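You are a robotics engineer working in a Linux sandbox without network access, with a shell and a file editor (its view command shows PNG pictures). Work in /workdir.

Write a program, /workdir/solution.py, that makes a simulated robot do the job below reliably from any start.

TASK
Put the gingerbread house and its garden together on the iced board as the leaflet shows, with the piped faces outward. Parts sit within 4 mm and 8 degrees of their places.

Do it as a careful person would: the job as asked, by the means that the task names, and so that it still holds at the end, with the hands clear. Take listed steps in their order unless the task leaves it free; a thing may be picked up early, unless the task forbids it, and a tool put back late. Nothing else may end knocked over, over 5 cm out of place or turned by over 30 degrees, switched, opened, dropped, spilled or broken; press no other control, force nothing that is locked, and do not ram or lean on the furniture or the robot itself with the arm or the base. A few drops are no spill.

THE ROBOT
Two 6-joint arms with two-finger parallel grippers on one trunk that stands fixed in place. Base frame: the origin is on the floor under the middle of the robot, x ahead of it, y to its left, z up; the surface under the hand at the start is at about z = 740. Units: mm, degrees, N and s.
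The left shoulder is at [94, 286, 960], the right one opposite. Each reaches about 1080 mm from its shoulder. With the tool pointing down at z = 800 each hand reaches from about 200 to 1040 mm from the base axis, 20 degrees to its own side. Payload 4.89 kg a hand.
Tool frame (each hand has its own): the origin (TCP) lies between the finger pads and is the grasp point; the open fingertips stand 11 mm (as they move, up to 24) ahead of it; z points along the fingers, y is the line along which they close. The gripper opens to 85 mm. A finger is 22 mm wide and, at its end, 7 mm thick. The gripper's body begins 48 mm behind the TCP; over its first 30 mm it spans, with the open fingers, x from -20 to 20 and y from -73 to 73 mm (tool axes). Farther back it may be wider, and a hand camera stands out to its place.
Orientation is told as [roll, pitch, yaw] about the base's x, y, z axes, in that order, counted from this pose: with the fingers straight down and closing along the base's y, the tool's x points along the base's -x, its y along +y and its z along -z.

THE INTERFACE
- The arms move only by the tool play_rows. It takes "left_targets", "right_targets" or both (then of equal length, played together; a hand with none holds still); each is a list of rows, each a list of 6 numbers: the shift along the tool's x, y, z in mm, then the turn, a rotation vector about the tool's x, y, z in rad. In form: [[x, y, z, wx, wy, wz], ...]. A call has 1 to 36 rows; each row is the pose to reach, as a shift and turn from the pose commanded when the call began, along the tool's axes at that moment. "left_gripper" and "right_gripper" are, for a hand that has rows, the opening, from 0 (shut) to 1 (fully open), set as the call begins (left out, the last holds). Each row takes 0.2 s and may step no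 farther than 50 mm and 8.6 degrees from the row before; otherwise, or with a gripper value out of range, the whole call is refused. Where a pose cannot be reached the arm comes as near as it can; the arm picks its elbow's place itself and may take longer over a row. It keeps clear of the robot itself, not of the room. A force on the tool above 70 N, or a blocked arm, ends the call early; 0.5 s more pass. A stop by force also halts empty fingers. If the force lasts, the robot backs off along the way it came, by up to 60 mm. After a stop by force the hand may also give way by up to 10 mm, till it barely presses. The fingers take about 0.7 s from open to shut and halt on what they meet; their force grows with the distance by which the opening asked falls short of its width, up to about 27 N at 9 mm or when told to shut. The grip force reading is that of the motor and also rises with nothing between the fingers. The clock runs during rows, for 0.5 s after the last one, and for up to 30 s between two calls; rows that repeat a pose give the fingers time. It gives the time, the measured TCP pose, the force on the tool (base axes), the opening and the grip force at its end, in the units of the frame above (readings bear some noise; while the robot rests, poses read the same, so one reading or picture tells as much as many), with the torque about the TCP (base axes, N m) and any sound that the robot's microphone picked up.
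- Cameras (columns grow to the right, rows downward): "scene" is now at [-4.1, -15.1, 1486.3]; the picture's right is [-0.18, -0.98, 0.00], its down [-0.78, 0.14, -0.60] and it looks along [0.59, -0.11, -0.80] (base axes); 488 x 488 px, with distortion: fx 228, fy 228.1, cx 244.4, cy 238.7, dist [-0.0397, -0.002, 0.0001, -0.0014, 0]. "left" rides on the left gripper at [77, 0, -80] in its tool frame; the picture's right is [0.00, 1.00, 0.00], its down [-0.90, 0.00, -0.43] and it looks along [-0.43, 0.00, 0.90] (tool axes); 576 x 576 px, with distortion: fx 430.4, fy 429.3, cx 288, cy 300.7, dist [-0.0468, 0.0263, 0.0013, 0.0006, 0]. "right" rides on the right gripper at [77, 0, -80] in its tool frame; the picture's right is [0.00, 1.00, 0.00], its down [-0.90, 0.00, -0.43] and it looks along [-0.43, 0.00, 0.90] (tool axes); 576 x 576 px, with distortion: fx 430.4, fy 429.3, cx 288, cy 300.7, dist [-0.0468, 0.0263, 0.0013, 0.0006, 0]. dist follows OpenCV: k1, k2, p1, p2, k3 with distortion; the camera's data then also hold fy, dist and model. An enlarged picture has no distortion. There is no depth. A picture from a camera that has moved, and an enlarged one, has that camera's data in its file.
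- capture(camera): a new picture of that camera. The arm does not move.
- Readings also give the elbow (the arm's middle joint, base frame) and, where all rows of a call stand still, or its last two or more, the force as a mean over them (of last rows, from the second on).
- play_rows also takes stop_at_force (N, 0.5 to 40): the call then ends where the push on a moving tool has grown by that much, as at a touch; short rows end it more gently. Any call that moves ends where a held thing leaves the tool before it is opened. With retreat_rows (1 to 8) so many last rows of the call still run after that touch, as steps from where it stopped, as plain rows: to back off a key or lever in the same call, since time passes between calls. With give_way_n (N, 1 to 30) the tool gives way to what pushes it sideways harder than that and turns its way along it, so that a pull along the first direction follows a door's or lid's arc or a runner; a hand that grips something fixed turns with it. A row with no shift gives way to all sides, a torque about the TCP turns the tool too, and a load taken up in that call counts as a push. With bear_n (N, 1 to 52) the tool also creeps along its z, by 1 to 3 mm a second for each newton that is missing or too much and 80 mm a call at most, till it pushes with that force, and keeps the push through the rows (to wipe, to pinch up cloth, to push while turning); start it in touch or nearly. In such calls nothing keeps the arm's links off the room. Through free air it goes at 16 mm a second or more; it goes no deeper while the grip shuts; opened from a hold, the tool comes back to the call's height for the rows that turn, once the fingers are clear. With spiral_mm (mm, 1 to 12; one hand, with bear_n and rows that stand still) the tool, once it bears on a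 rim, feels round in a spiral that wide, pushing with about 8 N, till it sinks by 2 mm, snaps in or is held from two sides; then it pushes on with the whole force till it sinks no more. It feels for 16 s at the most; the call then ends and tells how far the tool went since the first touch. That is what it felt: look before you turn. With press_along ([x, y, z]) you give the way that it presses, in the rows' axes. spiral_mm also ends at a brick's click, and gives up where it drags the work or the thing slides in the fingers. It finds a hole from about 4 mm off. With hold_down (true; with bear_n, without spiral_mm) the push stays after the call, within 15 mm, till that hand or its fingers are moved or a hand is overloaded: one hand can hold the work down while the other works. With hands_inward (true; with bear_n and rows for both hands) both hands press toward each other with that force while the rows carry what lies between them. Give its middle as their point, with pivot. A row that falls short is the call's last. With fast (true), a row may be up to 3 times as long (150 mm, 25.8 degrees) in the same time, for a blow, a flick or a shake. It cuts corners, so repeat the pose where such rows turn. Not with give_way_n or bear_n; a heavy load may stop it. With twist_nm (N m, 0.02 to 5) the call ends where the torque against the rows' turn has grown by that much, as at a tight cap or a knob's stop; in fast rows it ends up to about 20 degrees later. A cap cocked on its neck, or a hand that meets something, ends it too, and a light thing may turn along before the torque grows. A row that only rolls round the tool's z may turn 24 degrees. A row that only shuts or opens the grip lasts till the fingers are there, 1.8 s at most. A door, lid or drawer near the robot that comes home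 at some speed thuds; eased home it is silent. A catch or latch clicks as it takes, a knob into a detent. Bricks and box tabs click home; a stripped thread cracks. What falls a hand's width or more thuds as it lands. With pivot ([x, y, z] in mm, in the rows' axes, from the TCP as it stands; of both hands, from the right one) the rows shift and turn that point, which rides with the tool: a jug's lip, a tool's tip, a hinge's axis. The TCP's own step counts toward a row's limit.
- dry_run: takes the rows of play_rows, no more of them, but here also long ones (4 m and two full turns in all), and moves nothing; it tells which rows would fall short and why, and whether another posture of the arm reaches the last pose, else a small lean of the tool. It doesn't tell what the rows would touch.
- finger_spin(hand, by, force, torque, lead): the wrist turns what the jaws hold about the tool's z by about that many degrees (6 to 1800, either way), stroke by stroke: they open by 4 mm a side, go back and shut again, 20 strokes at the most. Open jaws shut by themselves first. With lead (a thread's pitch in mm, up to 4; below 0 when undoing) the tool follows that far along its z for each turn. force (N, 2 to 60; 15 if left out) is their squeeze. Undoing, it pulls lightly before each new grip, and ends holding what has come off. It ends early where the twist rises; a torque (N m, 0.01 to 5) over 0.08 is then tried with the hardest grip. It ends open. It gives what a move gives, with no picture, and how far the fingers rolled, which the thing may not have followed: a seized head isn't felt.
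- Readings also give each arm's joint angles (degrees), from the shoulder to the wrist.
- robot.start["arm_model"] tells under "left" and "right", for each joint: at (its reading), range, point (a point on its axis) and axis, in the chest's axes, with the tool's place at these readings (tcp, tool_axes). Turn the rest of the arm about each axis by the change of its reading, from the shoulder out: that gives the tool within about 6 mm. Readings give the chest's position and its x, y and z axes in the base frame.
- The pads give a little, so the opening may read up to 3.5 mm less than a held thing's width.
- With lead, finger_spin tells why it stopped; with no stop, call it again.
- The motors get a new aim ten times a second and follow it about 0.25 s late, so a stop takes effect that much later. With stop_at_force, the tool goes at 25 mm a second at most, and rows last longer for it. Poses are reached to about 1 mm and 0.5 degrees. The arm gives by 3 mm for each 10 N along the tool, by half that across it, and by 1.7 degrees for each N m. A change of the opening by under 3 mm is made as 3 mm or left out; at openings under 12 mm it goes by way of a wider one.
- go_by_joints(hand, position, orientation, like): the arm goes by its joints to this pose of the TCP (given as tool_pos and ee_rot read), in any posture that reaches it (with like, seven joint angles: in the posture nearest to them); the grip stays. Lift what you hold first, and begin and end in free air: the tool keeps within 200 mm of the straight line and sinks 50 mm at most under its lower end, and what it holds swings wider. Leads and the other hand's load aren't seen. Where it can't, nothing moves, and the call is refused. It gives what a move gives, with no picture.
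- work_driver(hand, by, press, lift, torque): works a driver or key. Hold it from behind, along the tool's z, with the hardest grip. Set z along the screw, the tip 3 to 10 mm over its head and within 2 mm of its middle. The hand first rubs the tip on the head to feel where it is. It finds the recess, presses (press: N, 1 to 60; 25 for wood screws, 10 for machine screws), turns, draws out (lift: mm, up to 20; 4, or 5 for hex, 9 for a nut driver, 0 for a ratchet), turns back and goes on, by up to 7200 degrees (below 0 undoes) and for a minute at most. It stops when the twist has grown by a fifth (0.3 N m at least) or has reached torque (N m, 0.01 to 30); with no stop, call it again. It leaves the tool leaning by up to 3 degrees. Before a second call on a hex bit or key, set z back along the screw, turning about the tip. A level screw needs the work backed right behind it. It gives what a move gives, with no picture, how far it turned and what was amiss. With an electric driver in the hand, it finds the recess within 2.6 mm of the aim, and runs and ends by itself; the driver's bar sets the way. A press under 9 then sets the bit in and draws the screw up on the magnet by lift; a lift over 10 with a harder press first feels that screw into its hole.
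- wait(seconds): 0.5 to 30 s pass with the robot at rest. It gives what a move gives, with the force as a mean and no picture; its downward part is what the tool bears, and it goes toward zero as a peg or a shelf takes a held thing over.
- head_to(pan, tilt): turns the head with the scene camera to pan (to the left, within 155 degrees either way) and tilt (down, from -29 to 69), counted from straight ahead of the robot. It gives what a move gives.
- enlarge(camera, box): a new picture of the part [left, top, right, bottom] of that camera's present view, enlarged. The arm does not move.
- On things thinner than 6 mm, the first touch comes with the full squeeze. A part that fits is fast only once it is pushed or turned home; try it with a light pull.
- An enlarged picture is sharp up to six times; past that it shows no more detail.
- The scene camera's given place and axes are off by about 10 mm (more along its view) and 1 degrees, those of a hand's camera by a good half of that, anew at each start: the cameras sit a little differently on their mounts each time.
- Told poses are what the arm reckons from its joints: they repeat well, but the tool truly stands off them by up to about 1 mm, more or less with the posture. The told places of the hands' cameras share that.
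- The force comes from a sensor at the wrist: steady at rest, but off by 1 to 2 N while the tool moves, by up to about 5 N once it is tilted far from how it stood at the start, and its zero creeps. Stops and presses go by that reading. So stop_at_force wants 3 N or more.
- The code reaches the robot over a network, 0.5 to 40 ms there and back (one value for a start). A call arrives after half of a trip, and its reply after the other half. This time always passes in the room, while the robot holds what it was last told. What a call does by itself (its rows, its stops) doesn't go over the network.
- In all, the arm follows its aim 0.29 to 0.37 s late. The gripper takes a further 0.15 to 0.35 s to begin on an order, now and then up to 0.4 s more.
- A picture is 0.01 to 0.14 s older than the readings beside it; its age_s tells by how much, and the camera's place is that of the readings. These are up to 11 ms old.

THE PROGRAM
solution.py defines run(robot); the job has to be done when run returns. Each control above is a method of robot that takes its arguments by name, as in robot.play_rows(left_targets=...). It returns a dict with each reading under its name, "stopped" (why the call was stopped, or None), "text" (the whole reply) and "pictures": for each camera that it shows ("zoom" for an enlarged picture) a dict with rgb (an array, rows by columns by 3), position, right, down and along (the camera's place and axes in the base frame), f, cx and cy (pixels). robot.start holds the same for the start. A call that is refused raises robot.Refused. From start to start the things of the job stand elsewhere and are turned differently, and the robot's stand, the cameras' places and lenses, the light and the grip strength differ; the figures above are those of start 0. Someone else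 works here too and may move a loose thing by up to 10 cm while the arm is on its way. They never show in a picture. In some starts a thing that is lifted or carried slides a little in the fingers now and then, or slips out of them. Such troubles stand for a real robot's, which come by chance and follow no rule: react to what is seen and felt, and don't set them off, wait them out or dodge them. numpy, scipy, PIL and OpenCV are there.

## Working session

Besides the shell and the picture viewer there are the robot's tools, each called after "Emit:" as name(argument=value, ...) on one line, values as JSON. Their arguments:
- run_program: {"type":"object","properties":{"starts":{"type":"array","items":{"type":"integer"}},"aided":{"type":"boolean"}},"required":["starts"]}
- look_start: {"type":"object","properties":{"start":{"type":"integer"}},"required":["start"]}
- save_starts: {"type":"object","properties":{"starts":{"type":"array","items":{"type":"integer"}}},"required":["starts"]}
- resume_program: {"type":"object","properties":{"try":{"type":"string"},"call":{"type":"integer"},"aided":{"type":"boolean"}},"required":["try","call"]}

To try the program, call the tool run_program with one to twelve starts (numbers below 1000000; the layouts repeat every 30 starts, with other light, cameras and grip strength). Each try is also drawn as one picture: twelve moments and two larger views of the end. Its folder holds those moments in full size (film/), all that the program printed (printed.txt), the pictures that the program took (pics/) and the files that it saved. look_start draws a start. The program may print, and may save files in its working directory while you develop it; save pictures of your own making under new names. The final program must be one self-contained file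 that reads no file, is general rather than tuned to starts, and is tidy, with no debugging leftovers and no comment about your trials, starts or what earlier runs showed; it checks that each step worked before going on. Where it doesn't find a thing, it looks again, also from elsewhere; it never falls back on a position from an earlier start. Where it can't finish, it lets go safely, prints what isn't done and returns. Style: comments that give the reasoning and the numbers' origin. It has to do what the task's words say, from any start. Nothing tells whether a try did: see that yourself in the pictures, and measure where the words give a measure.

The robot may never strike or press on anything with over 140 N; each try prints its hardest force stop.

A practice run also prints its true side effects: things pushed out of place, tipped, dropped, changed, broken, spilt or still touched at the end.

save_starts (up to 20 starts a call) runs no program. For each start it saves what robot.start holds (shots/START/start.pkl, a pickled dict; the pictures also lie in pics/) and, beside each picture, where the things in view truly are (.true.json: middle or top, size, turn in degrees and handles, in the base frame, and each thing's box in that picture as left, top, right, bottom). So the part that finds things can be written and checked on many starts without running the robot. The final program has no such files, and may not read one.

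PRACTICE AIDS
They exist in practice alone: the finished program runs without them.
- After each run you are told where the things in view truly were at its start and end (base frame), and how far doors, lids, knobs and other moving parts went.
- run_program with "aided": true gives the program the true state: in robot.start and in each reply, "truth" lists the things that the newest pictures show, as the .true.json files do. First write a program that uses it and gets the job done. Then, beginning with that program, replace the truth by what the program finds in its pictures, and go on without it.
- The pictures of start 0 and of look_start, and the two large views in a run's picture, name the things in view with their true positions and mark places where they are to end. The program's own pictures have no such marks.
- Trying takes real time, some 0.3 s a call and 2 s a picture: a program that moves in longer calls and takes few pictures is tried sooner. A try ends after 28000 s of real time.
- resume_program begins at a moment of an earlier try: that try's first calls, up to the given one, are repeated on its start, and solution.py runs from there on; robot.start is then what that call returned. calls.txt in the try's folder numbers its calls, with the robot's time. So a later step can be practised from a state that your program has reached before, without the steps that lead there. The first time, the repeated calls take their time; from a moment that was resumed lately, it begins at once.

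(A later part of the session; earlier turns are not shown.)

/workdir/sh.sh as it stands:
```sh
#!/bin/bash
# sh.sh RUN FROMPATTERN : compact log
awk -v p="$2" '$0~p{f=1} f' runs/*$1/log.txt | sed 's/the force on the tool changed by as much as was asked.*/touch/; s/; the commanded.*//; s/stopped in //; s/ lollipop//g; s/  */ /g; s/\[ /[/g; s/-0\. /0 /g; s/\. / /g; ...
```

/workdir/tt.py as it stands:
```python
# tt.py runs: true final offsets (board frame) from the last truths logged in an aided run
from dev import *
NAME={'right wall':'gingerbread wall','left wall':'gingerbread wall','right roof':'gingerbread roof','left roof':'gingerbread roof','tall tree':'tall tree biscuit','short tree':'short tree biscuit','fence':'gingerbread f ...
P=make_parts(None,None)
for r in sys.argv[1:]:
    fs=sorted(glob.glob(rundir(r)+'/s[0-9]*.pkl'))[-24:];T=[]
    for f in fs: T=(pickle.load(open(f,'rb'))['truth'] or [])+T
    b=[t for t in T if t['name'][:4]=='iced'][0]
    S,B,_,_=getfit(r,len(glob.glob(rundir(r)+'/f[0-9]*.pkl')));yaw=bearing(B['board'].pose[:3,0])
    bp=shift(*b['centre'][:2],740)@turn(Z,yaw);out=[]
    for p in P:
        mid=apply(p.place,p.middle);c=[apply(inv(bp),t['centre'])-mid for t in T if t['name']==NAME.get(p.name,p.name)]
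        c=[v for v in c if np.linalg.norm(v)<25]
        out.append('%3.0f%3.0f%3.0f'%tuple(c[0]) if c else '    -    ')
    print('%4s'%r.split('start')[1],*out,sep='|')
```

Emit:
run_program(starts=[9,11,12,16,17,1,2,3,4,5,19,21], aided=true)

```text
start 9: the program ran to its end; ended at 1122 s after 739 calls; force stops 0; side effects: none; picture: runs/033_start9/film.png
truly, at the start (base frame, mm): iced cake board middle [834.0, -166.0, 755.0], turned -162.0 degrees; gingerbread wall middle [865.0, -428.0, 785.0], turned 96.0 degrees; door gable middle [746.0, -441.0, 812.0], turned 96.0 degrees; gingerbread roof middle [774.0, 131.0, 797.0], turned 82.0 degrees; gingerbread wall middle [806.0, -435.0, 785.0], turned 96.0 degrees; window gable middle [686.0, -447.0, 812.0], turned 96.0 degrees; gingerbread roof middle [715.0, 139.0, 797.0], turned 82.0 degrees; tall tree biscuit middle [823.0, 53.0, 794.0], turned 82.0 degrees; short tree biscuit middle [843.0, 191.0, 780.0], turned 82.0 degrees; gingerbread fence middle [833.0, 122.0, 768.0], turned 82.0 degrees; red lollipop middle [781.0, 238.0, 754.0], turned -46.0 degrees; yellow lollipop middle [739.0, 91.0, 758.0], turned -11.0 degrees; candy stick middle [947.0, 105.0, 765.0], turned 82.0 degrees; leaflet middle [498.0, -186.0, 873.0], turned 79.0 degrees; biscuit rack middle [833.0, 122.0, 752.0], turned 82.0 degrees
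truly, at the end (base frame, mm): iced cake board middle [834.0, -166.0, 755.0], turned -162.0 degrees; gingerbread wall middle [806.0, -206.0, 791.0], turned -72.0 degrees; door gable middle [832.0, -156.0, 819.0], turned -161.0 degrees; gingerbread roof middle [810.0, -206.0, 850.0], turned -71.0 degrees; gingerbread wall middle [882.0, -181.0, 791.0], turned 108.0 degrees; window gable middle [857.0, -231.0, 818.0], turned 19.0 degrees; gingerbread roof middle [878.0, -180.0, 849.0], turned 109.0 degrees; tall tree biscuit middle [912.0, -87.0, 800.0], turned -162.0 degrees; short tree biscuit middle [726.0, -149.0, 786.0], turned -161.0 degrees; gingerbread fence middle [808.0, -88.0, 774.0], turned -162.0 degrees; red lollipop middle [860.0, -73.0, 786.0], turned 37.0 degrees; yellow lollipop middle [760.0, -106.0, 786.0], turned -3.0 degrees; candy stick middle [845.0, -193.0, 887.0], turned 109.0 degrees
Trying again, as the fence has slid in the fingers.
The house and its garden are together.

start 11: the program ran to its end; ended at 915 s after 629 calls; force stops 0; side effects: none; picture: runs/033_start11/film.png
truly, at the start (base frame, mm): iced cake board middle [786.0, -125.0, 755.0], turned 86.0 degrees; gingerbread wall middle [918.0, -450.0, 785.0], turned 66.0 degrees; door gable middle [808.0, -402.0, 812.0], turned 66.0 degrees; gingerbread roof middle [744.0, 153.0, 797.0], turned 86.0 degrees; gingerbread wall middle [863.0, -426.0, 785.0], turned 66.0 degrees; window gable middle [753.0, -378.0, 812.0], turned 66.0 degrees; gingerbread roof middle [684.0, 157.0, 797.0], turned 86.0 degrees; tall tree biscuit middle [799.0, 79.0, 794.0], turned 86.0 degrees; short tree biscuit middle [809.0, 219.0, 780.0], turned 86.0 degrees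; gingerbread fence middle [804.0, 149.0, 768.0], turned 86.0 degrees; red lollipop middle [980.0, 30.0, 748.0], turned 146.0 degrees; yellow lollipop middle [677.0, 47.0, 752.0], turned -10.0 degrees; candy stick middle [919.0, 141.0, 765.0], turned 86.0 degrees; leaflet middle [495.0, -249.0, 873.0], turned 94.0 degrees; biscuit rack middle [804.0, 149.0, 752.0], turned 86.0 degrees; biscuit rack middle [836.0, -414.0, 751.0], turned 66.0 degrees
truly, at the end (base frame, mm): iced cake board middle [786.0, -125.0, 755.0], turned 86.0 degrees; gingerbread wall middle [759.0, -84.0, 791.0], turned 176.0 degrees; door gable middle [796.0, -127.0, 818.0], turned 86.0 degrees; gingerbread roof middle [759.0, -88.0, 850.0], turned 176.0 degrees; gingerbread wall middle [754.0, -164.0, 791.0], turned -4.0 degrees; window gable middle [716.0, -121.0, 818.0], turned -94.0 degrees; gingerbread roof middle [754.0, -160.0, 850.0], turned -4.0 degrees; tall tree biscuit middle [828.0, -226.0, 800.0], turned 86.0 degrees; short tree biscuit middle [843.0, -30.0, 786.0], turned 87.0 degrees; gingerbread fence middle [868.0, -130.0, 774.0], turned 86.0 degrees; red lollipop middle [863.0, -184.0, 786.0], turned -142.0 degrees; yellow lollipop middle [870.0, -78.0, 786.0], turned -7.0 degrees; candy stick middle [756.0, -124.0, 887.0], turned 176.0 degrees
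The house and its garden are together.

start 12: the program ran to its end; ended at 912 s after 627 calls; force stops 0; side effects: none; picture: runs/033_start12/film.png
truly, at the start (base frame, mm): iced cake board middle [775.0, -83.0, 755.0], turned 92.0 degrees; gingerbread wall middle [821.0, -353.0, 785.0], turned 102.0 degrees; door gable middle [704.0, -378.0, 812.0], turned 102.0 degrees; gingerbread roof middle [679.0, 240.0, 797.0], turned 88.0 degrees; gingerbread wall middle [763.0, -366.0, 785.0], turned 102.0 degrees; window gable middle [645.0, -390.0, 812.0], turned 102.0 degrees; gingerbread roof middle [619.0, 242.0, 797.0], turned 88.0 degrees; tall tree biscuit middle [736.0, 168.0, 794.0], turned 88.0 degrees; short tree biscuit middle [742.0, 308.0, 780.0], turned 88.0 degrees; gingerbread fence middle [739.0, 238.0, 768.0], turned 88.0 degrees; red lollipop middle [635.0, 135.0, 754.0], turned 112.0 degrees; yellow lollipop middle [803.0, 344.0, 752.0], turned -120.0 degrees; candy stick middle [854.0, 233.0, 765.0], turned 88.0 degrees; leaflet middle [474.0, -189.0, 873.0], turned 84.0 degrees; biscuit rack middle [733.0, -372.0, 751.0], turned 102.0 degrees; biscuit rack middle [739.0, 238.0, 752.0], turned 88.0 degrees
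truly, at the end (base frame, mm): iced cake board middle [775.0, -83.0, 755.0], turned 92.0 degrees; gingerbread wall middle [744.0, -44.0, 791.0], turned -178.0 degrees; door gable middle [785.0, -83.0, 818.0], turned 92.0 degrees; gingerbread roof middle [745.0, -48.0, 850.0], turned -178.0 degrees; gingerbread wall middle [746.0, -124.0, 791.0], turned 1.0 degrees; window gable middle [705.0, -85.0, 818.0], turned -88.0 degrees; gingerbread roof middle [747.0, -121.0, 850.0], turned 2.0 degrees; tall tree biscuit middle [827.0, -180.0, 800.0], turned 91.0 degrees; short tree biscuit middle [821.0, 16.0, 786.0], turned 92.0 degrees; gingerbread fence middle [857.0, -80.0, 774.0], turned 92.0 degrees; red lollipop middle [856.0, -133.0, 786.0], turned -33.0 degrees; yellow lollipop middle [852.0, -27.0, 786.0], turned -38.0 degrees; candy stick middle [745.0, -84.0, 887.0], turned -178.0 degrees
The house and its garden are together.

start 16: the program ran to its end; ended at 916 s after 612 calls; force stops 0; side effects: none; picture: runs/033_start16/film.png
truly, at the start (base frame, mm): iced cake board middle [764.0, -181.0, 755.0], turned 92.0 degrees; gingerbread wall middle [850.0, -420.0, 785.0], turned 112.0 degrees; door gable middle [739.0, -465.0, 812.0], turned 112.0 degrees; gingerbread roof middle [725.0, 81.0, 797.0], turned 98.0 degrees; gingerbread wall middle [795.0, -442.0, 785.0], turned 112.0 degrees; window gable middle [683.0, -487.0, 812.0], turned 112.0 degrees; gingerbread roof middle [665.0, 72.0, 797.0], turned 98.0 degrees; tall tree biscuit middle [794.0, 20.0, 794.0], turned 98.0 degrees; short tree biscuit middle [774.0, 159.0, 780.0], turned 98.0 degrees; gingerbread fence middle [784.0, 89.0, 768.0], turned 98.0 degrees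; red lollipop middle [946.0, -97.0, 748.0], turned -161.0 degrees; yellow lollipop middle [759.0, -9.0, 754.0], turned 1.0 degrees; candy stick middle [898.0, 106.0, 765.0], turned 98.0 degrees; leaflet middle [478.0, -150.0, 873.0], turned 97.0 degrees; biscuit rack middle [784.0, 89.0, 752.0], turned 98.0 degrees; biscuit rack middle [767.0, -453.0, 751.0], turned 112.0 degrees
truly, at the end (base frame, mm): iced cake board middle [764.0, -181.0, 755.0], turned 92.0 degrees; gingerbread wall middle [733.0, -142.0, 791.0], turned -178.0 degrees; door gable middle [775.0, -181.0, 818.0], turned 92.0 degrees; gingerbread roof middle [734.0, -146.0, 850.0], turned -178.0 degrees; gingerbread wall middle [736.0, -222.0, 791.0], turned 2.0 degrees; window gable middle [694.0, -184.0, 818.0], turned -88.0 degrees; gingerbread roof middle [736.0, -219.0, 850.0], turned 2.0 degrees; tall tree biscuit middle [817.0, -278.0, 800.0], turned 92.0 degrees; short tree biscuit middle [810.0, -82.0, 786.0], turned 93.0 degrees; gingerbread fence middle [847.0, -178.0, 774.0], turned 93.0 degrees; red lollipop middle [846.0, -231.0, 786.0], turned -142.0 degrees; yellow lollipop middle [845.0, -125.0, 786.0], turned -8.0 degrees; candy stick middle [735.0, -183.0, 887.0], turned -178.0 degrees
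The house and its garden are together.

start 17: the program ran to its end; ended at 957 s after 612 calls; force stops 0; side effects: none; picture: runs/033_start17/film.png
truly, at the start (base frame, mm): iced cake board middle [809.0, -134.0, 755.0], turned 88.0 degrees; gingerbread wall middle [893.0, -393.0, 785.0], turned 85.0 degrees; door gable middle [774.0, -383.0, 812.0], turned 85.0 degrees; gingerbread roof middle [713.0, 164.0, 797.0], turned 98.0 degrees; gingerbread wall middle [834.0, -388.0, 785.0], turned 85.0 degrees; window gable middle [714.0, -378.0, 812.0], turned 85.0 degrees; gingerbread roof middle [654.0, 156.0, 797.0], turned 98.0 degrees; tall tree biscuit middle [782.0, 102.0, 794.0], turned 98.0 degrees; short tree biscuit middle [763.0, 241.0, 780.0], turned 98.0 degrees; gingerbread fence middle [772.0, 172.0, 768.0], turned 98.0 degrees; red lollipop middle [912.0, 195.0, 753.0], turned 100.0 degrees; yellow lollipop middle [937.0, 87.0, 748.0], turned 178.0 degrees; candy stick middle [886.0, 187.0, 765.0], turned 98.0 degrees; leaflet middle [443.0, -74.0, 873.0], turned 81.0 degrees; biscuit rack middle [772.0, 172.0, 752.0], turned 98.0 degrees
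truly, at the end (base frame, mm): iced cake board middle [809.0, -134.0, 755.0], turned 88.0 degrees; gingerbread wall middle [781.0, -93.0, 791.0], turned 178.0 degrees; door gable middle [818.0, -135.0, 819.0], turned 88.0 degrees; gingerbread roof middle [781.0, -97.0, 850.0], turned 178.0 degrees; gingerbread wall middle [777.0, -173.0, 791.0], turned -2.0 degrees; window gable middle [739.0, -132.0, 818.0], turned -93.0 degrees; gingerbread roof middle [778.0, -170.0, 850.0], turned -2.0 degrees; tall tree biscuit middle [854.0, -235.0, 800.0], turned 87.0 degrees; short tree biscuit middle [863.0, -39.0, 786.0], turned 88.0 degrees; gingerbread fence middle [891.0, -138.0, 774.0], turned 88.0 degrees; red lollipop middle [887.0, -191.0, 786.0], turned 136.0 degrees; yellow lollipop middle [891.0, -84.0, 786.0], turned 56.0 degrees; candy stick middle [779.0, -134.0, 887.0], turned 178.0 degrees
The house and its garden are together.

start 1: the program ran to its end; ended at 610 s after 347 calls; force stops 0; side effects: none; picture: runs/033_start1/film.png
truly, at the start (base frame, mm): iced cake board middle [815.0, -231.0, 755.0], turned 78.0 degrees; gingerbread wall middle [859.0, -512.0, 785.0], turned 80.0 degrees; door gable middle [741.0, -491.0, 812.0], turned 80.0 degrees; gingerbread roof middle [677.0, 94.0, 797.0], turned 89.0 degrees; gingerbread wall middle [800.0, -501.0, 785.0], turned 80.0 degrees; window gable middle [682.0, -480.0, 812.0], turned 80.0 degrees; gingerbread roof middle [617.0, 95.0, 797.0], turned 89.0 degrees; tall tree biscuit middle [736.0, 23.0, 794.0], turned 89.0 degrees; short tree biscuit middle [738.0, 163.0, 780.0], turned 89.0 degrees; gingerbread fence middle [737.0, 93.0, 768.0], turned 89.0 degrees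; red lollipop middle [646.0, -10.0, 754.0], turned -129.0 degrees; yellow lollipop middle [798.0, -61.0, 748.0], turned 178.0 degrees; candy stick middle [852.0, 91.0, 765.0], turned 89.0 degrees; leaflet middle [454.0, -248.0, 873.0], turned 85.0 degrees; biscuit rack middle [770.0, -496.0, 751.0], turned 80.0 degrees; biscuit rack middle [737.0, 93.0, 752.0], turned 89.0 degrees
truly, at the end (base frame, mm): iced cake board middle [815.0, -231.0, 755.0], turned 78.0 degrees; gingerbread wall middle [794.0, -186.0, 791.0], turned 168.0 degrees; door gable middle [825.0, -233.0, 818.0], turned 78.0 degrees; gingerbread roof middle [794.0, -189.0, 850.0], turned 168.0 degrees; gingerbread wall middle [778.0, -264.0, 791.0], turned -12.0 degrees; window gable middle [748.0, -217.0, 818.0], turned -102.0 degrees; gingerbread roof middle [584.0, -17.0, 787.0], turned 95.0 degrees; tall tree biscuit middle [736.0, 23.0, 794.0], turned 89.0 degrees; short tree biscuit middle [738.0, 163.0, 780.0], turned 89.0 degrees; gingerbread fence middle [737.0, 93.0, 768.0], turned 89.0 degrees; red lollipop middle [646.0, -10.0, 754.0], turned -129.0 degrees; yellow lollipop middle [798.0, -61.0, 748.0], turned 178.0 degrees; candy stick middle [852.0, 91.0, 765.0], turned 89.0 degrees
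Trying again, as the arm stopped: stopped in row 9 (right hand): the held thing left the tool; the commanded pose is now the measured one.
Stopped, as the left roof is nowhere to be seen.
Not in place: left roof, candy stick, tall tree, short tree, fence, red lollipop, yellow lollipop.

start 2: the program ran to its end; ended at 960 s after 645 calls; force stops 0; side effects: none; picture: runs/033_start2/film.png
truly, at the start (base frame, mm): iced cake board middle [858.0, -97.0, 755.0], turned -2.0 degrees; gingerbread wall middle [859.0, -391.0, 785.0], turned 61.0 degrees; door gable middle [754.0, -332.0, 812.0], turned 61.0 degrees; gingerbread roof middle [742.0, 169.0, 797.0], turned 79.0 degrees; gingerbread wall middle [806.0, -361.0, 785.0], turned 61.0 degrees; window gable middle [702.0, -302.0, 812.0], turned 61.0 degrees; gingerbread roof middle [683.0, 180.0, 797.0], turned 79.0 degrees; tall tree biscuit middle [788.0, 89.0, 794.0], turned 79.0 degrees; short tree biscuit middle [815.0, 226.0, 780.0], turned 79.0 degrees; gingerbread fence middle [801.0, 157.0, 768.0], turned 79.0 degrees; red lollipop middle [985.0, 156.0, 748.0], turned 68.0 degrees; yellow lollipop middle [831.0, 70.0, 758.0], turned -70.0 degrees; candy stick middle [914.0, 136.0, 765.0], turned 79.0 degrees; leaflet middle [514.0, -134.0, 873.0], turned 91.0 degrees; biscuit rack middle [780.0, -346.0, 751.0], turned 61.0 degrees; biscuit rack middle [801.0, 157.0, 752.0], turned 79.0 degrees
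truly, at the end (base frame, mm): iced cake board middle [858.0, -97.0, 755.0], turned -2.0 degrees; gingerbread wall middle [898.0, -68.0, 791.0], turned 88.0 degrees; door gable middle [857.0, -107.0, 818.0], turned -2.0 degrees; gingerbread roof middle [894.0, -69.0, 849.0], turned 88.0 degrees; gingerbread wall middle [818.0, -66.0, 791.0], turned -92.0 degrees; window gable middle [859.0, -27.0, 819.0], turned 178.0 degrees; gingerbread roof middle [822.0, -64.0, 850.0], turned -92.0 degrees; tall tree biscuit middle [759.0, -143.0, 800.0], turned -2.0 degrees; short tree biscuit middle [954.0, -149.0, 786.0], turned -2.0 degrees; gingerbread fence middle [855.0, -179.0, 774.0], turned -1.0 degrees; red lollipop middle [805.0, -175.0, 786.0], turned -158.0 degrees; yellow lollipop middle [906.0, -176.0, 786.0], turned 123.0 degrees; candy stick middle [858.0, -68.0, 887.0], turned 88.0 degrees
The house and its garden are together.

start 3: the program ran to its end; ended at 1042 s after 724 calls; force stops 0; side effects: ginger yellow broken; picture: runs/033_start3/film.png
truly, at the start (base frame, mm): iced cake board middle [743.0, -91.0, 755.0], turned 93.0 degrees; gingerbread wall middle [865.0, -356.0, 785.0], turned 91.0 degrees; door gable middle [745.0, -359.0, 812.0], turned 91.0 degrees; gingerbread roof middle [688.0, 198.0, 797.0], turned 89.0 degrees; gingerbread wall middle [805.0, -357.0, 785.0], turned 91.0 degrees; window gable middle [685.0, -360.0, 812.0], turned 91.0 degrees; gingerbread roof middle [628.0, 200.0, 797.0], turned 89.0 degrees; tall tree biscuit middle [746.0, 127.0, 794.0], turned 89.0 degrees; short tree biscuit middle [750.0, 267.0, 780.0], turned 89.0 degrees; gingerbread fence middle [748.0, 197.0, 768.0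], turned 89.0 degrees; red lollipop middle [751.0, 355.0, 748.0], turned -123.0 degrees; yellow lollipop middle [591.0, 212.0, 748.0], turned -27.0 degrees; candy stick middle [863.0, 194.0, 765.0], turned 89.0 degrees; leaflet middle [425.0, -20.0, 873.0], turned 95.0 degrees; biscuit rack middle [748.0, 197.0, 752.0], turned 89.0 degrees
truly, at the end (base frame, mm): iced cake board middle [743.0, -91.0, 755.0], turned 93.0 degrees; gingerbread wall middle [710.0, -52.0, 791.0], turned -177.0 degrees; door gable middle [751.0, -91.0, 818.0], turned 93.0 degrees; gingerbread roof middle [711.0, -57.0, 849.0], turned -177.0 degrees; gingerbread wall middle [714.0, -132.0, 791.0], turned 3.0 degrees; window gable middle [672.0, -95.0, 818.0], turned -87.0 degrees; gingerbread roof middle [715.0, -129.0, 849.0], turned 3.0 degrees; tall tree biscuit middle [798.0, -186.0, 800.0], turned 94.0 degrees; short tree biscuit middle [786.0, 9.0, 786.0], turned 93.0 degrees; gingerbread fence middle [825.0, -87.0, 774.0], turned 93.0 degrees; red lollipop middle [823.0, -138.0, 786.0], turned -47.0 degrees; yellow lollipop middle [818.0, -35.0, 784.0], turned 63.0 degrees; candy stick middle [712.0, -93.0, 887.0], turned -177.0 degrees
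Trying again, as the arm stopped: stopped in row 13 (left hand): the held thing left the tool; the commanded pose is now the measured one.
Trying again, as the red lollipop doesn't go into its seat.
Trying again, as the fingers didn't get the yellow lollipop.
The house and its garden are together.

start 4: the program ran to its end; ended at 969 s after 643 calls; force stops 0; side effects: none; picture: runs/033_start4/film.png
truly, at the start (base frame, mm): iced cake board middle [822.0, -251.0, 755.0], turned -82.0 degrees; gingerbread wall middle [818.0, -488.0, 785.0], turned 98.0 degrees; door gable middle [700.0, -506.0, 812.0], turned 98.0 degrees; gingerbread roof middle [731.0, 22.0, 797.0], turned 99.0 degrees; gingerbread wall middle [759.0, -497.0, 785.0], turned 98.0 degrees; window gable middle [640.0, -515.0, 812.0], turned 98.0 degrees; gingerbread roof middle [671.0, 13.0, 797.0], turned 99.0 degrees; tall tree biscuit middle [800.0, -38.0, 794.0], turned 99.0 degrees; short tree biscuit middle [780.0, 100.0, 780.0], turned 99.0 degrees; gingerbread fence middle [790.0, 31.0, 768.0], turned 99.0 degrees; red lollipop middle [856.0, 64.0, 758.0], turned -11.0 degrees; yellow lollipop middle [618.0, -128.0, 748.0], turned 65.0 degrees; candy stick middle [904.0, 48.0, 765.0], turned 99.0 degrees; leaflet middle [460.0, -375.0, 873.0], turned 84.0 degrees; biscuit rack middle [729.0, -501.0, 751.0], turned 98.0 degrees; biscuit rack middle [790.0, 31.0, 752.0], turned 99.0 degrees
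truly, at the end (base frame, mm): iced cake board middle [822.0, -251.0, 755.0], turned -82.0 degrees; gingerbread wall middle [857.0, -286.0, 791.0], turned 8.0 degrees; door gable middle [811.0, -252.0, 818.0], turned -82.0 degrees; gingerbread roof middle [856.0, -282.0, 849.0], turned 8.0 degrees; gingerbread wall middle [846.0, -207.0, 791.0], turned -172.0 degrees; window gable middle [891.0, -240.0, 818.0], turned 98.0 degrees; gingerbread roof middle [847.0, -211.0, 849.0], turned -172.0 degrees; tall tree biscuit middle [758.0, -161.0, 800.0], turned -83.0 degrees; short tree biscuit middle [786.0, -355.0, 786.0], turned -82.0 degrees; gingerbread fence middle [740.0, -262.0, 774.0], turned -81.0 degrees; red lollipop middle [735.0, -211.0, 786.0], turned 157.0 degrees; yellow lollipop middle [751.0, -315.0, 786.0], turned 141.0 degrees; candy stick middle [853.0, -246.0, 887.0], turned 8.0 degrees
Trying again, as the right roof isn't where it was let go.
Trying again, as the yellow lollipop has slid in the fingers.
The house and its garden are together.

start 5: the program ran to its end; ended at 903 s after 587 calls; force stops 0; side effects: none; picture: runs/033_start5/film.png
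truly, at the start (base frame, mm): iced cake board middle [685.0, -300.0, 755.0], turned -90.0 degrees; gingerbread wall middle [783.0, -563.0, 785.0], turned 84.0 degrees; door gable middle [664.0, -550.0, 812.0], turned 84.0 degrees; gingerbread roof middle [671.0, -24.0, 797.0], turned 101.0 degrees; gingerbread wall middle [724.0, -556.0, 785.0], turned 84.0 degrees; window gable middle [604.0, -544.0, 812.0], turned 84.0 degrees; gingerbread roof middle [612.0, -36.0, 797.0], turned 101.0 degrees; tall tree biscuit middle [743.0, -82.0, 794.0], turned 101.0 degrees; short tree biscuit middle [717.0, 56.0, 780.0], turned 101.0 degrees; gingerbread fence middle [730.0, -13.0, 768.0], turned 101.0 degrees; red lollipop middle [696.0, 163.0, 748.0], turned -89.0 degrees; yellow lollipop middle [773.0, 115.0, 752.0], turned -157.0 degrees; candy stick middle [843.0, 9.0, 765.0], turned 101.0 degrees; leaflet middle [412.0, -233.0, 873.0], turned 96.0 degrees; biscuit rack middle [730.0, -13.0, 752.0], turned 101.0 degrees
truly, at the end (base frame, mm): iced cake board middle [687.0, -300.0, 755.0], turned -91.0 degrees; gingerbread wall middle [715.0, -340.0, 791.0], turned -1.0 degrees; door gable middle [676.0, -299.0, 818.0], turned -91.0 degrees; gingerbread roof middle [716.0, -336.0, 849.0], turned -1.0 degrees; gingerbread wall middle [717.0, -260.0, 791.0], turned 179.0 degrees; window gable middle [756.0, -300.0, 818.0], turned 89.0 degrees; gingerbread roof middle [717.0, -264.0, 849.0], turned 179.0 degrees; tall tree biscuit middle [638.0, -202.0, 800.0], turned -91.0 degrees; short tree biscuit middle [635.0, -398.0, 786.0], turned -90.0 degrees; gingerbread fence middle [603.0, -299.0, 774.0], turned -91.0 degrees; red lollipop middle [608.0, -246.0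, 786.0], turned 76.0 degrees; yellow lollipop middle [606.0, -352.0, 786.0], turned 176.0 degrees; candy stick middle [717.0, -300.0, 887.0], turned -1.0 degrees
Trying again, as the yellow lollipop isn't where it was.
The house and its garden are together.

start 19: the program ran to its end; ended at 1020 s after 661 calls; force stops 0; side effects: none; picture: runs/033_start19/film.png
truly, at the start (base frame, mm): iced cake board middle [805.0, -95.0, 755.0], turned 5.0 degrees; gingerbread wall middle [916.0, -371.0, 785.0], turned 119.0 degrees; door gable middle [811.0, -429.0, 812.0], turned 119.0 degrees; gingerbread roof middle [787.0, 153.0, 797.0], turned 85.0 degrees; gingerbread wall middle [864.0, -400.0, 785.0], turned 119.0 degrees; window gable middle [758.0, -458.0, 812.0], turned 119.0 degrees; gingerbread roof middle [728.0, 158.0, 797.0], turned 85.0 degrees; tall tree biscuit middle [841.0, 78.0, 794.0], turned 85.0 degrees; short tree biscuit middle [853.0, 218.0, 780.0], turned 85.0 degrees; gingerbread fence middle [847.0, 148.0, 768.0], turned 85.0 degrees; red lollipop middle [994.0, -141.0, 748.0], turned -151.0 degrees; yellow lollipop middle [853.0, 315.0, 748.0], turned 76.0 degrees; candy stick middle [962.0, 138.0, 765.0], turned 85.0 degrees; leaflet middle [530.0, -190.0, 873.0], turned 96.0 degrees; biscuit rack middle [847.0, 148.0, 752.0], turned 85.0 degrees
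truly, at the end (base frame, mm): iced cake board middle [805.0, -95.0, 755.0], turned 5.0 degrees; gingerbread wall middle [842.0, -62.0, 791.0], turned 95.0 degrees; door gable middle [806.0, -105.0, 818.0], turned 5.0 degrees; gingerbread roof middle [839.0, -62.0, 849.0], turned 95.0 degrees; gingerbread wall middle [763.0, -69.0, 791.0], turned -85.0 degrees; window gable middle [799.0, -25.0, 818.0], turned -175.0 degrees; gingerbread roof middle [766.0, -66.0, 850.0], turned -85.0 degrees; tall tree biscuit middle [711.0, -153.0, 800.0], turned 3.0 degrees; short tree biscuit middle [907.0, -137.0, 786.0], turned 5.0 degrees; gingerbread fence middle [811.0, -177.0, 774.0], turned 4.0 degrees; red lollipop middle [760.0, -181.0, 786.0], turned 31.0 degrees; yellow lollipop middle [865.0, -170.0, 786.0], turned 141.0 degrees; candy stick middle [802.0, -65.0, 887.0], turned 95.0 degrees
Trying again, as the fingers met something on their way to the red lollipop.
The house and its garden are together.

start 21: the program ran to its end; ended at 1019 s after 641 calls; force stops 0; side effects: none; picture: runs/033_start21/film.png
truly, at the start (base frame, mm): iced cake board middle [815.0, -54.0, 755.0], turned 89.0 degrees; gingerbread wall middle [931.0, -326.0, 785.0], turned 85.0 degrees; door gable middle [811.0, -315.0, 812.0], turned 85.0 degrees; gingerbread roof middle [760.0, 215.0, 797.0], turned 90.0 degrees; gingerbread wall middle [871.0, -320.0, 785.0], turned 85.0 degrees; window gable middle [752.0, -309.0, 812.0], turned 85.0 degrees; gingerbread roof middle [700.0, 215.0, 797.0], turned 90.0 degrees; tall tree biscuit middle [820.0, 145.0, 794.0], turned 90.0 degrees; short tree biscuit middle [820.0, 285.0, 780.0], turned 90.0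 degrees; gingerbread fence middle [820.0, 215.0, 768.0], turned 90.0 degrees; red lollipop middle [840.0, 345.0, 748.0], turned 136.0 degrees; yellow lollipop middle [1012.0, 297.0, 746.0], turned -107.0 degrees; candy stick middle [935.0, 215.0, 765.0], turned 90.0 degrees; leaflet middle [516.0, 19.0, 873.0], turned 96.0 degrees; biscuit rack middle [820.0, 215.0, 752.0], turned 90.0 degrees
truly, at the end (base frame, mm): iced cake board middle [815.0, -54.0, 755.0], turned 89.0 degrees; gingerbread wall middle [785.0, -14.0, 791.0], turned 178.0 degrees; door gable middle [824.0, -55.0, 818.0], turned 88.0 degrees; gingerbread roof middle [787.0, -18.0, 850.0], turned 178.0 degrees; gingerbread wall middle [783.0, -93.0, 791.0], turned -2.0 degrees; window gable middle [743.0, -53.0, 818.0], turned -92.0 degrees; gingerbread roof middle [785.0, -90.0, 850.0], turned -2.0 degrees; tall tree biscuit middle [863.0, -152.0, 800.0], turned 89.0 degrees; short tree biscuit middle [868.0, 43.0, 786.0], turned 89.0 degrees; gingerbread fence middle [898.0, -55.0, 774.0], turned 88.0 degrees; red lollipop middle [891.0, -109.0, 786.0], turned 172.0 degrees; yellow lollipop middle [897.0, -3.0, 786.0], turned -81.0 degrees; candy stick middle [786.0, -54.0, 887.0], turned 178.0 degrees
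Trying again, as the fence isn't where it was let go.
The house and its garden are together.
```

```bash
cd /workdir; export OMP_NUM_THREADS=1 OPENBLAS_NUM_THREADS=1; python3 tt.py 033_start{9,11,12,16,17,2,3,4,5,19,21}; grep -h real runs/033*/log.txt | tr '\n' ' '; echo; ./sh.sh 033_start3 "take call.*red lollipop" 170 | cut -c1-150 | head -120
```

```text
   9| -1 -1  0| -1 -0  0| -1 -0  1| -1 -1 -0| -1  0  1| -1 -3 -0| -2 -1  1| -1  0  0| -1 -1  0| -0 -0  0| -1  0 -0| -2 -0 -0
  11| -1 -0  0| -1 -1  0| -1 -0 -0| -1  0 -0| -2 -1  1| -0 -0  1| -1 -0  1|  0  1  0|  1 -1  0|  0 -0  0| -1 -1 -0| -0 -1 -0
  12| -0 -0  0| -0  0  0| -0  0 -0|  0  0 -0| -1 -1  1| -0 -1  1| -0  0  1| -1  1  0| -0  1  0|  0 -0  0|  0  1 -0|  1  1 -0
  16|  0 -1  0|  0 -0  0| -0 -1 -0| -0  0 -0| -0 -1  1| -0 -1  1| -1 -1  1| -1  1  0| -1  0  0| -0 -1  0| -0  0 -0| -0 -3 -0
  17| -0 -0  0| -0  0  0| -1  1  1| -1  0 -0| -1 -0  1| -1 -1  1| -1 -0  1| -1  1  0| -1  0  0| -1 -0  0| -1 -0 -0|  0  0 -0
   2| -1  0  0| -1 -0  0| -1 -0 -0| -1  0  1| -1 -1 -0| -0  2  1| -1 -1  1|  0  1  0| -1  1  0| -1 -0  0|  2  1 -0| -3  2 -0
   3|  1  1  0|  1  1  0| -0  2 -0|  0  1 -0| -1 -0 -0|  0  0 -0| -0  1  1| -0  1  0| -1  1  0| -1 -0  0|  1  3 -0| -1  2 -2
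   4| -0 -0  0| -0  0  0| -1 -1 -0| -1 -0 -0| -1 -1 -0|  1  0 -0| -1  1  1| -0 -0  0| -0 -1  0| -1 -1  0|  1 -0 -0|  0  1 -0
   5| -0 -1  0| -0 -1  0| -1 -1 -0| -1 -1 -0| -1 -1 -0|  0 -0 -0| -0 -0  1|  1 -0  0|  1 -1  0|  0 -2  0|  0  0 -0|  0 -0 -0
  19| -1  0  0|  0 -1  0|  0 -0 -0| -1  0 -0| -0  0 -0|  0  2  1| -1  0  1| -0 -1  0|  0  0  0| -0 -0  0|  1 -2 -0|  1  1 -0
  21| -1  1  0|  0  1  0| -1  1 -0| -1  2 -0| -1 -1  1| -0 -1  1| -1 -1  1|  1 -0  0|  0 -1  0|  1 -1  0| -0  3 -0| -0 -1 -0
real 856s real 1392s real 1330s real 1346s real 1368s real 1456s real 1382s real 1390s real 1528s real 1391s real 1305s real 1608s 
take call 441 red ('left', 'spare', 'tilt 22/57')
 f70 s174 red [0.1 -0.1 0.2 0 0.2 0 ] 0.92;
 jaws 20.4 -> 22.1, 4.5 N
 f72 s177 red [0 0 0 0.6 1.5 0 ] 0.85;
put call 457 red ('left', 'spare', 'tilt 22/57')
 STOP call 458 row 13 (left hand): the held thing left the tool
MISHAP call 458 the arm stopped: row 13 (left hand): the held thing left the tool
search call 461 red 
 f77 s180 red [0 0.1 0.1 -0.2 0.1 0 ] 0.76;
 f78 s186 red [0 0 -0.2 -1.3 -1.3 0 ] 0.80;
 red [700.1 378.9 750.1] 27.7; yellow [581.1 198 750.5] -24.5;
plan call 483 red 
 cost 14.5 moves 2
take call 483 red ('left', 'spare', 'tilt 44/57')
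 f80 s189 red [-0.1 -0.1 0 1 1.9 0 ] 0.65;
 jaws 20.4 -> 22.1, 4.5 N
 f82 s192 red [0 0 0 0.3 -1 0 ] 0.91;
put call 500 red ('left', 'spare', 'tilt 44/57')
 f84 s195 red [-0.1 0 -0.1 -0.1 -0.6 0 ] 0.96;
 f86 s198 red [0 0.1 0 -0.1 -0.6 0 ] 0.97;
 STOP call 515 row 3 (left hand): touch
 f88 s201 red [-0.2 0 -0.1 0 -0.9 0 ] 0.94;
 f90 s204 red [0 0.1 0.1 0 -0.8 0 ] 0.94;
 STOP call 526 row 4 (left hand): touch
 f92 s207 red [0 0.1 0 0.2 -1.4 0 ] 0.97;
 f94 s210 red [0 0.1 0 0.2 -1.4 0 ] 0.96;
 STOP call 536 row 4 (left hand): touch
 f96 s213 red [-0.2 0.1 -0.1 -0.1 -0.2 0 ] 0.95;
 f98 s216 red [0 0.1 0 0.3 -1.7 0 ] 0.95;
 STOP call 547 row 4 (left hand): touch
 f100 s219 red [-0.1 0 0 0.5 0.2 0 ] 0.95;
 f102 s222 red [0 0.1 0 -0.1 -0.2 0 ] 0.96;
 STOP call 558 row 4 (left hand): touch
 f104 s225 red [0 0.1 0 0.5 -0.1 0 ] 0.97;
MISHAP call 562 the red doesn't go into its seat
plan call 564 red 
 cost 8.3 moves 2
put call 564 red ('left', 'spare', 'tilt 29/29')
 f106 s228 red [0 0 0 -0.1 0 0 ] 0.89;
 f108 s231 red [-0.1 -0.1 -0.1 0.4 -0.4 0 ] 0.93;
 f110 s234 red [0 0 0 0.1 -0.4 0 ] 0.98;
check call 585 red ('left', 'spare', 'tilt 29/29')
 f112 s237 red [-0.1 0 -0.1 -0.9 0.3 0 ] 0.96;
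plan call 588 red 
 cost 1.3 moves 1
take call 590 red ('right', 'last', 'tilt 11/12')
 f114 s240 red [0 0 0 0.5 1 0 ] 0.96;
 jaws 20.4 -> 22.1, 4.3 N
 f116 s243 red [0 0 0.1 -1.1 -1.4 0 ] 0.85;
put call 608 red ('right', 'last', 'tilt 11/12')
 f118 s246 red [-0.1 0.1 0.1 -0.7 0.3 0 ] 0.96;
 f120 s249 red [0 0 0 -0.7 0.6 0 ] 0.93;
 f122 s252 red [0 0.1 0 1.2 2.5 0 ] 0.93;
check call 630 red ('right', 'last', 'tilt 11/12')
 f124 s255 red [0 0 0 1.4 -0.7 0 ] 0.96;
 => off [2.6 5 -0.1 -5.6 -4.5 -108.5] 0.71
plan call 633 yellow 
 cost 8.1 moves 1
take call 636 yellow ('left', 'last', 'tilt 29/54')
 f126 s258 yellow [0 0 0.1 -0.2 0.9 0 ] 0.99;
 STOP call 647 row 3 (left hand): the held thing left the tool
 jaws 20.4 -> 20.8, 0.0 N
 STOP call 649 row 3 (left hand): the held thing left the tool
 jaws 19.4 -> 19.8, 0.1 N
 STOP call 651 row 3 (left hand): the held thing left the tool
 jaws 18.4 -> 19.2, 2.2 N
MISHAP call 655 the fingers didn't get the yellow
search call 655 yellow 
 f131 s261 yellow [0.1 -0.1 0 0.9 0.1 0 ] 0.85;
 f132 s267 yellow [0 0 0.1 -0.3 0.1 0 ] 0.76;
 red [820.9 -135.6 803.4] -15.2; yellow [579.6 197.8 750 ] -23.7;
plan call 677 yellow 
 cost 11.4 moves 1
take call 677 yellow ('left', 'last', 'tilt 21/65')
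 f134 s270 yellow [0.1 0 0.1 -0.4 0.8 0 ] 0.75;
 jaws 20.4 -> 19.5, 2.8 N
 f136 s273 yellow [0.1 0 0 0 -1.4 0 ] 0.74;
put call 694 yellow ('left', 'last', 'tilt 21/65')
 f138 s276 yellow [0 0 0.1 -1.1 0.8 0 ] 0.79;
 f140 s279 yellow [0 0 0 0.5 -0.3 0 ] 0.75;
 STOP call 711 row 5 (left hand): touch
 f142 s282 yellow [0 0 0 1.3 0.3 0 ] 0.76;
 STOP call 715 row 3 (left hand): touch
check call 717 yellow ('left', 'last', 'tilt 21/65')
 f144 s285 yellow [0 0 -0.1 0 0 0 ] 0.54;
 => off [-3.5 3.8 1.1 -6.1 -3.6 26.6] 0.74
real 1528s
```

```bash
cd /workdir && for f in exp5.py exp6.py exp7.py; do echo "#### $f"; cat $f; done; for r in 031_start17 032_start17; do echo "## $r"; cat runs/$r/printed.txt | cut -c1-260 | head -40; done
```

```text
#### exp5.py
def run(robot):
    job=restore(robot,'/workdir/runs/016_start0/f003.pkl');a=job.arms
    job.watch('left',job.board.pose[:3,3])
    for T in job.views('right',apply(job.board.pose,(0,-25,20)),300,6):
        job.travel('right',T);a.shoot('right')
        for p in((-108,-70,20),(108,-70,20),(-40,-80,24),(40,-80,24),(40,-20,20),(-40,75,20)): job.close_up('right',apply(job.board.pose,p),38)
#### exp6.py


def run(robot):
    def jaws(mm):
        r = robot.play_rows(left_targets=[[0.0]*6]*6, left_gripper=mm/85)
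        print(mm, r['left_gripper_width'], r['left_grip_force'], r['left_ft_force'], r['stopped'], r.get('sound'))
        return r
    robot.capture(camera='left')
    for mm in (53, 52, 51):
        jaws(mm); robot.capture(camera='left'); jaws(64)
#### exp7.py
def run(robot):
    z = [0.0]*6
    def j(o):
        r = robot.play_rows(left_targets=[z]*3, left_gripper=o/85)
        return r['left_gripper_width'], r['left_grip_force'], (r['stopped'] or '')[-12:]
    for i in range(40):
        a = j(20); print(a, end=''); j(32)
        if a[1] > 15: break
## 031_start17
21 22.0/1 22.0/2 29.2/1 21.6/6 22.0/2 22.0/2 22.0/2 22.0/1 22.0/2 22.0/1 22.0/2 22.0/1 22.0/3 22.0/1 22.0/2
20 23.2/2 21.6/3 21.2/3 21.2/3 21.2/4 21.2/4 21.2/4 21.2/4 21.2/3 21.2/4 21.2/3 21.2/4 21.2/3 21.2/4 21.2/4
(19.6, 35.4)
## 032_start17
(21.6, 5.2, '')(21.6, 4.1, '')(22.0, 3.3, '')(22.0, 3.9, '')(22.0, 3.9, '')(22.0, 3.2, '')(22.0, 4.1, '')(30.0, 0.8, '')(21.6, 2.4, 'measured one')(21.6, 2.8, '')(21.6, 3.4, '')(21.6, 3.9, '')(21.6, 3.7, '')(21.6, 4.0, '')(21.6, 2.9, '')(21.6, 3.6, '')(21.6, 3
```

```bash
cd /workdir && grep -h "jaws" runs/033*/log.txt | sed 's/,//' | awk '{print $2,$4,$5}' | sort -n | awk '{k=$1; a[k]=a[k] " " $2 "/" $3} END{for(k in a) print k ":" a[k]}' | sort -n | fold -w 220
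```

```text
3.4: 4.9/32.7 5.6/28.7 6.5/20.1 6.7/10.3 6.7/8.9 6.7/9.0 6.8/8.2 6.8/9.8 6.9/10.4
4.4: 4.3/34.6 4.8/32.8 4.9/28.7 5.1/31.7 5.1/31.9 5.1/31.9 5.1/32.5 5.2/28.3 5.2/32.2 5.2/32.6 5.3/33.0 5.3/34.0 5.3/35.1 5.5/26.0 5.5/34.6 5.5/5.1 5.6/25.8 5.6/26.1 5.8/32.2 5.8/32.2 6.0/18.1 6.0/24.7 6.0/25.0 6.0/25.0 
6.0/25.3 6.0/25.4 6.0/29.3 6.0/29.8 6.0/30.0 6.0/34.0 6.0/5.1 6.1/22.9 6.1/30.7 6.3/26.6 6.3/26.9 6.4/22.0 6.4/23.0 6.4/26.4 6.4/26.9 6.4/31.6 6.5/18.6 6.5/19.1 6.5/20.1 6.7/10.8 6.7/24.1 6.7/32.5 6.7/4.1 6.7/4.8 6.7/5.1
 6.7/5.7 6.7/5.8 6.7/6.1 6.7/6.2 6.7/6.4 6.7/6.5 6.7/6.5 6.7/7.0 6.7/7.2 6.7/7.5 6.7/7.8 6.7/8.6 6.7/8.7 6.8/10.1 6.8/19.4 6.8/19.9 6.8/20.2 6.8/4.1 6.8/4.7 6.8/5.5 6.8/5.6 6.8/5.6 6.8/5.6 6.8/5.7 6.8/5.9 6.8/6.0 6.8/6.0
 6.8/6.1 6.8/6.1 6.8/6.2 6.8/6.3 6.8/6.4 6.8/6.4 6.8/6.7 6.8/6.7 6.8/6.8 6.8/6.9 6.8/7.1 6.8/7.2 6.8/7.3 6.8/7.6 6.8/7.6 6.8/7.6 6.8/7.8 6.8/7.8 6.8/7.9 6.8/7.9 6.8/7.9 6.8/8.0 6.8/8.0 6.8/8.0 6.8/8.1 6.8/8.2 6.8/8.5 6.8
/8.8 6.8/9.1 6.8/9.5 6.9/26.5 6.9/5.3 6.9/6.7 6.9/6.7 6.9/6.8 6.9/7.4
7.4: 10.0/14.4 10.0/18.4 10.0/7.0 10.0/8.9 10.1/22.8 10.1/7.3 9.6/18.3 9.6/22.0 9.6/5.8 9.6/9.9 9.9/8.0
18.4: 19.2/2.2
19.0: 18.7/0.1 18.7/0.1 18.8/0.0 18.9/0.0 18.9/0.0 18.9/0.0 18.9/0.0 18.9/0.1 19.1/0.0 19.1/0.1 19.1/0.1 19.2/0.0 19.2/0.0 19.2/0.0 19.2/0.0 19.2/0.0 19.2/0.1 19.2/0.1 19.2/0.1 19.5/0.1 19.5/0.1 19.6/0.1
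19.4: 19.8/0.1 21.2/3.8 21.2/4.7 21.2/5.0
20.4: 19.5/2.8 20.8/0.0 21.2/2.8 21.5/1.4 21.5/3.8 21.6/1.4 21.6/2.4 21.6/2.7 21.6/2.8 21.6/3.0 21.6/4.0 21.9/3.0 22.0/2.5 22.0/2.6 22.0/2.6 22.0/2.8 22.0/3.1 22.0/3.2 22.0/3.4 22.0/3.6 22.0/3.9 22.0/4.1 22.0/4.2 22.0/4.
4 22.0/4.7 22.1/2.7 22.1/3.2 22.1/3.3 22.1/3.3 22.1/3.6 22.1/4.0 22.1/4.0 22.1/4.3 22.1/4.5 22.1/4.5 22.1/6.2 22.5/4.4
```

```bash
cd /workdir && sed -n 636,660p runs/033_start3/calls.txt | cut -c1-260; grep -n -B12 "STOP call 647" runs/033_start3/log.txt | cut -c1-220 | tail -8; cat exp4.py; cat vf.py
```

```text
636 896.1 s play_rows
637 897.9 s play_rows
638 902.1 s play_rows
639 902.1 s capture
640 902.1 s enlarge
641 902.2 s enlarge
642 903.6 s play_rows
643 906.2 s play_rows
644 907.2 s play_rows
645 908.2 s play_rows
646 909.2 s play_rows
647 911.2 s play_rows
648 912.8 s play_rows
649 914.9 s play_rows
650 916.1 s play_rows
651 918.0 s play_rows
652 919.0 s wait
653 920.0 s wait
654 921.8 s play_rows
655 924.6 s play_rows
656 926.2 s play_rows
657 930.6 s play_rows
658 930.6 s capture
659 933.1 s play_rows
660 933.1 s capture
277-   fit 124 [255, 256, 257] red lollipop [ 0.  -0.   0.   1.4 -0.7 -0. ] 0.96; max 0.96
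278-   => off [   2.6    5.    -0.1   -5.6   -4.5 -108.5] 0.71
279-plan call 633 yellow lollipop 
280-   cost 8.1 moves 1
281-take call 636 yellow lollipop ('left', 'last', 'tilt 29/54')
282-   fit 125 [258, 259, 260] garden rack [ 0.9  0.3 -0.   0.   0.  -0.1] 0.91; max 0.91
283-   fit 126 [258, 259, 260] yellow lollipop [ 0.   0.   0.1 -0.2  0.9  0. ] 0.99; max 0.99
284:   STOP call 647 stopped in row 3 (left hand): the held thing left the tool; the commanded pose is now the measured one [0.6, 1.7, -0.3] [-0.8, 0.5, 1.5]

def restore(robot, r):
    for c in('left','right','scene'): robot.start['pictures'][c]=robot.capture(camera=c)['pictures'][c]
    job=Job(robot)
    f=pickle.load(open(r,'rb'))['after'];B={b.name:b for b in job.sight.bodies};job.sight.mounts=dict(f['mounts']);job.sight.doubts={}
    for k,(l,c,h) in f['bodies'].items(): B[k].local,B[k].carrier,B[k].hand=l,B.get(c),h
    return job
# vf.py RUN size fit[:when[:partname]] ... -> pics/a.png
from dev import *
ims=[];lab=[];size=int(sys.argv[2])
for a in sys.argv[3:]:
    a=a.split(':');S,B,sh,f=getfit(sys.argv[1],int(a[0]),'before' if len(a)>1 and a[1]=='b' else 'after')
    for k in sh[:3]:
        box=None
        if len(a)>2:
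            b=[B[n] for n in B if a[2] in n][0];p=apply(S.seen_from(k,b),b.corners);px=k.pixels(p);c=(px.min(0)+px.max(0))/2;r=min(max(px.max(0)-px.min(0))*.5+50,288);c=c.clip(r,576-r);box=np.r_[c-r,c+r].astype(int)
        ims.append(draw(S,k,None,size/(576 if box is None else box[2]-box[0]),box=box));lab.append(a[0]+k.camera)
mont(ims,min(len(ims),max(2,1600//size)),'pics/a.png',size,lab)
```

```bash
cd /workdir && python3 vf.py 033_start3 400 126:a:yellow 134:a:yellow 136:a:yellow 2>&1 | tail -3
```

```text
(no output)
```

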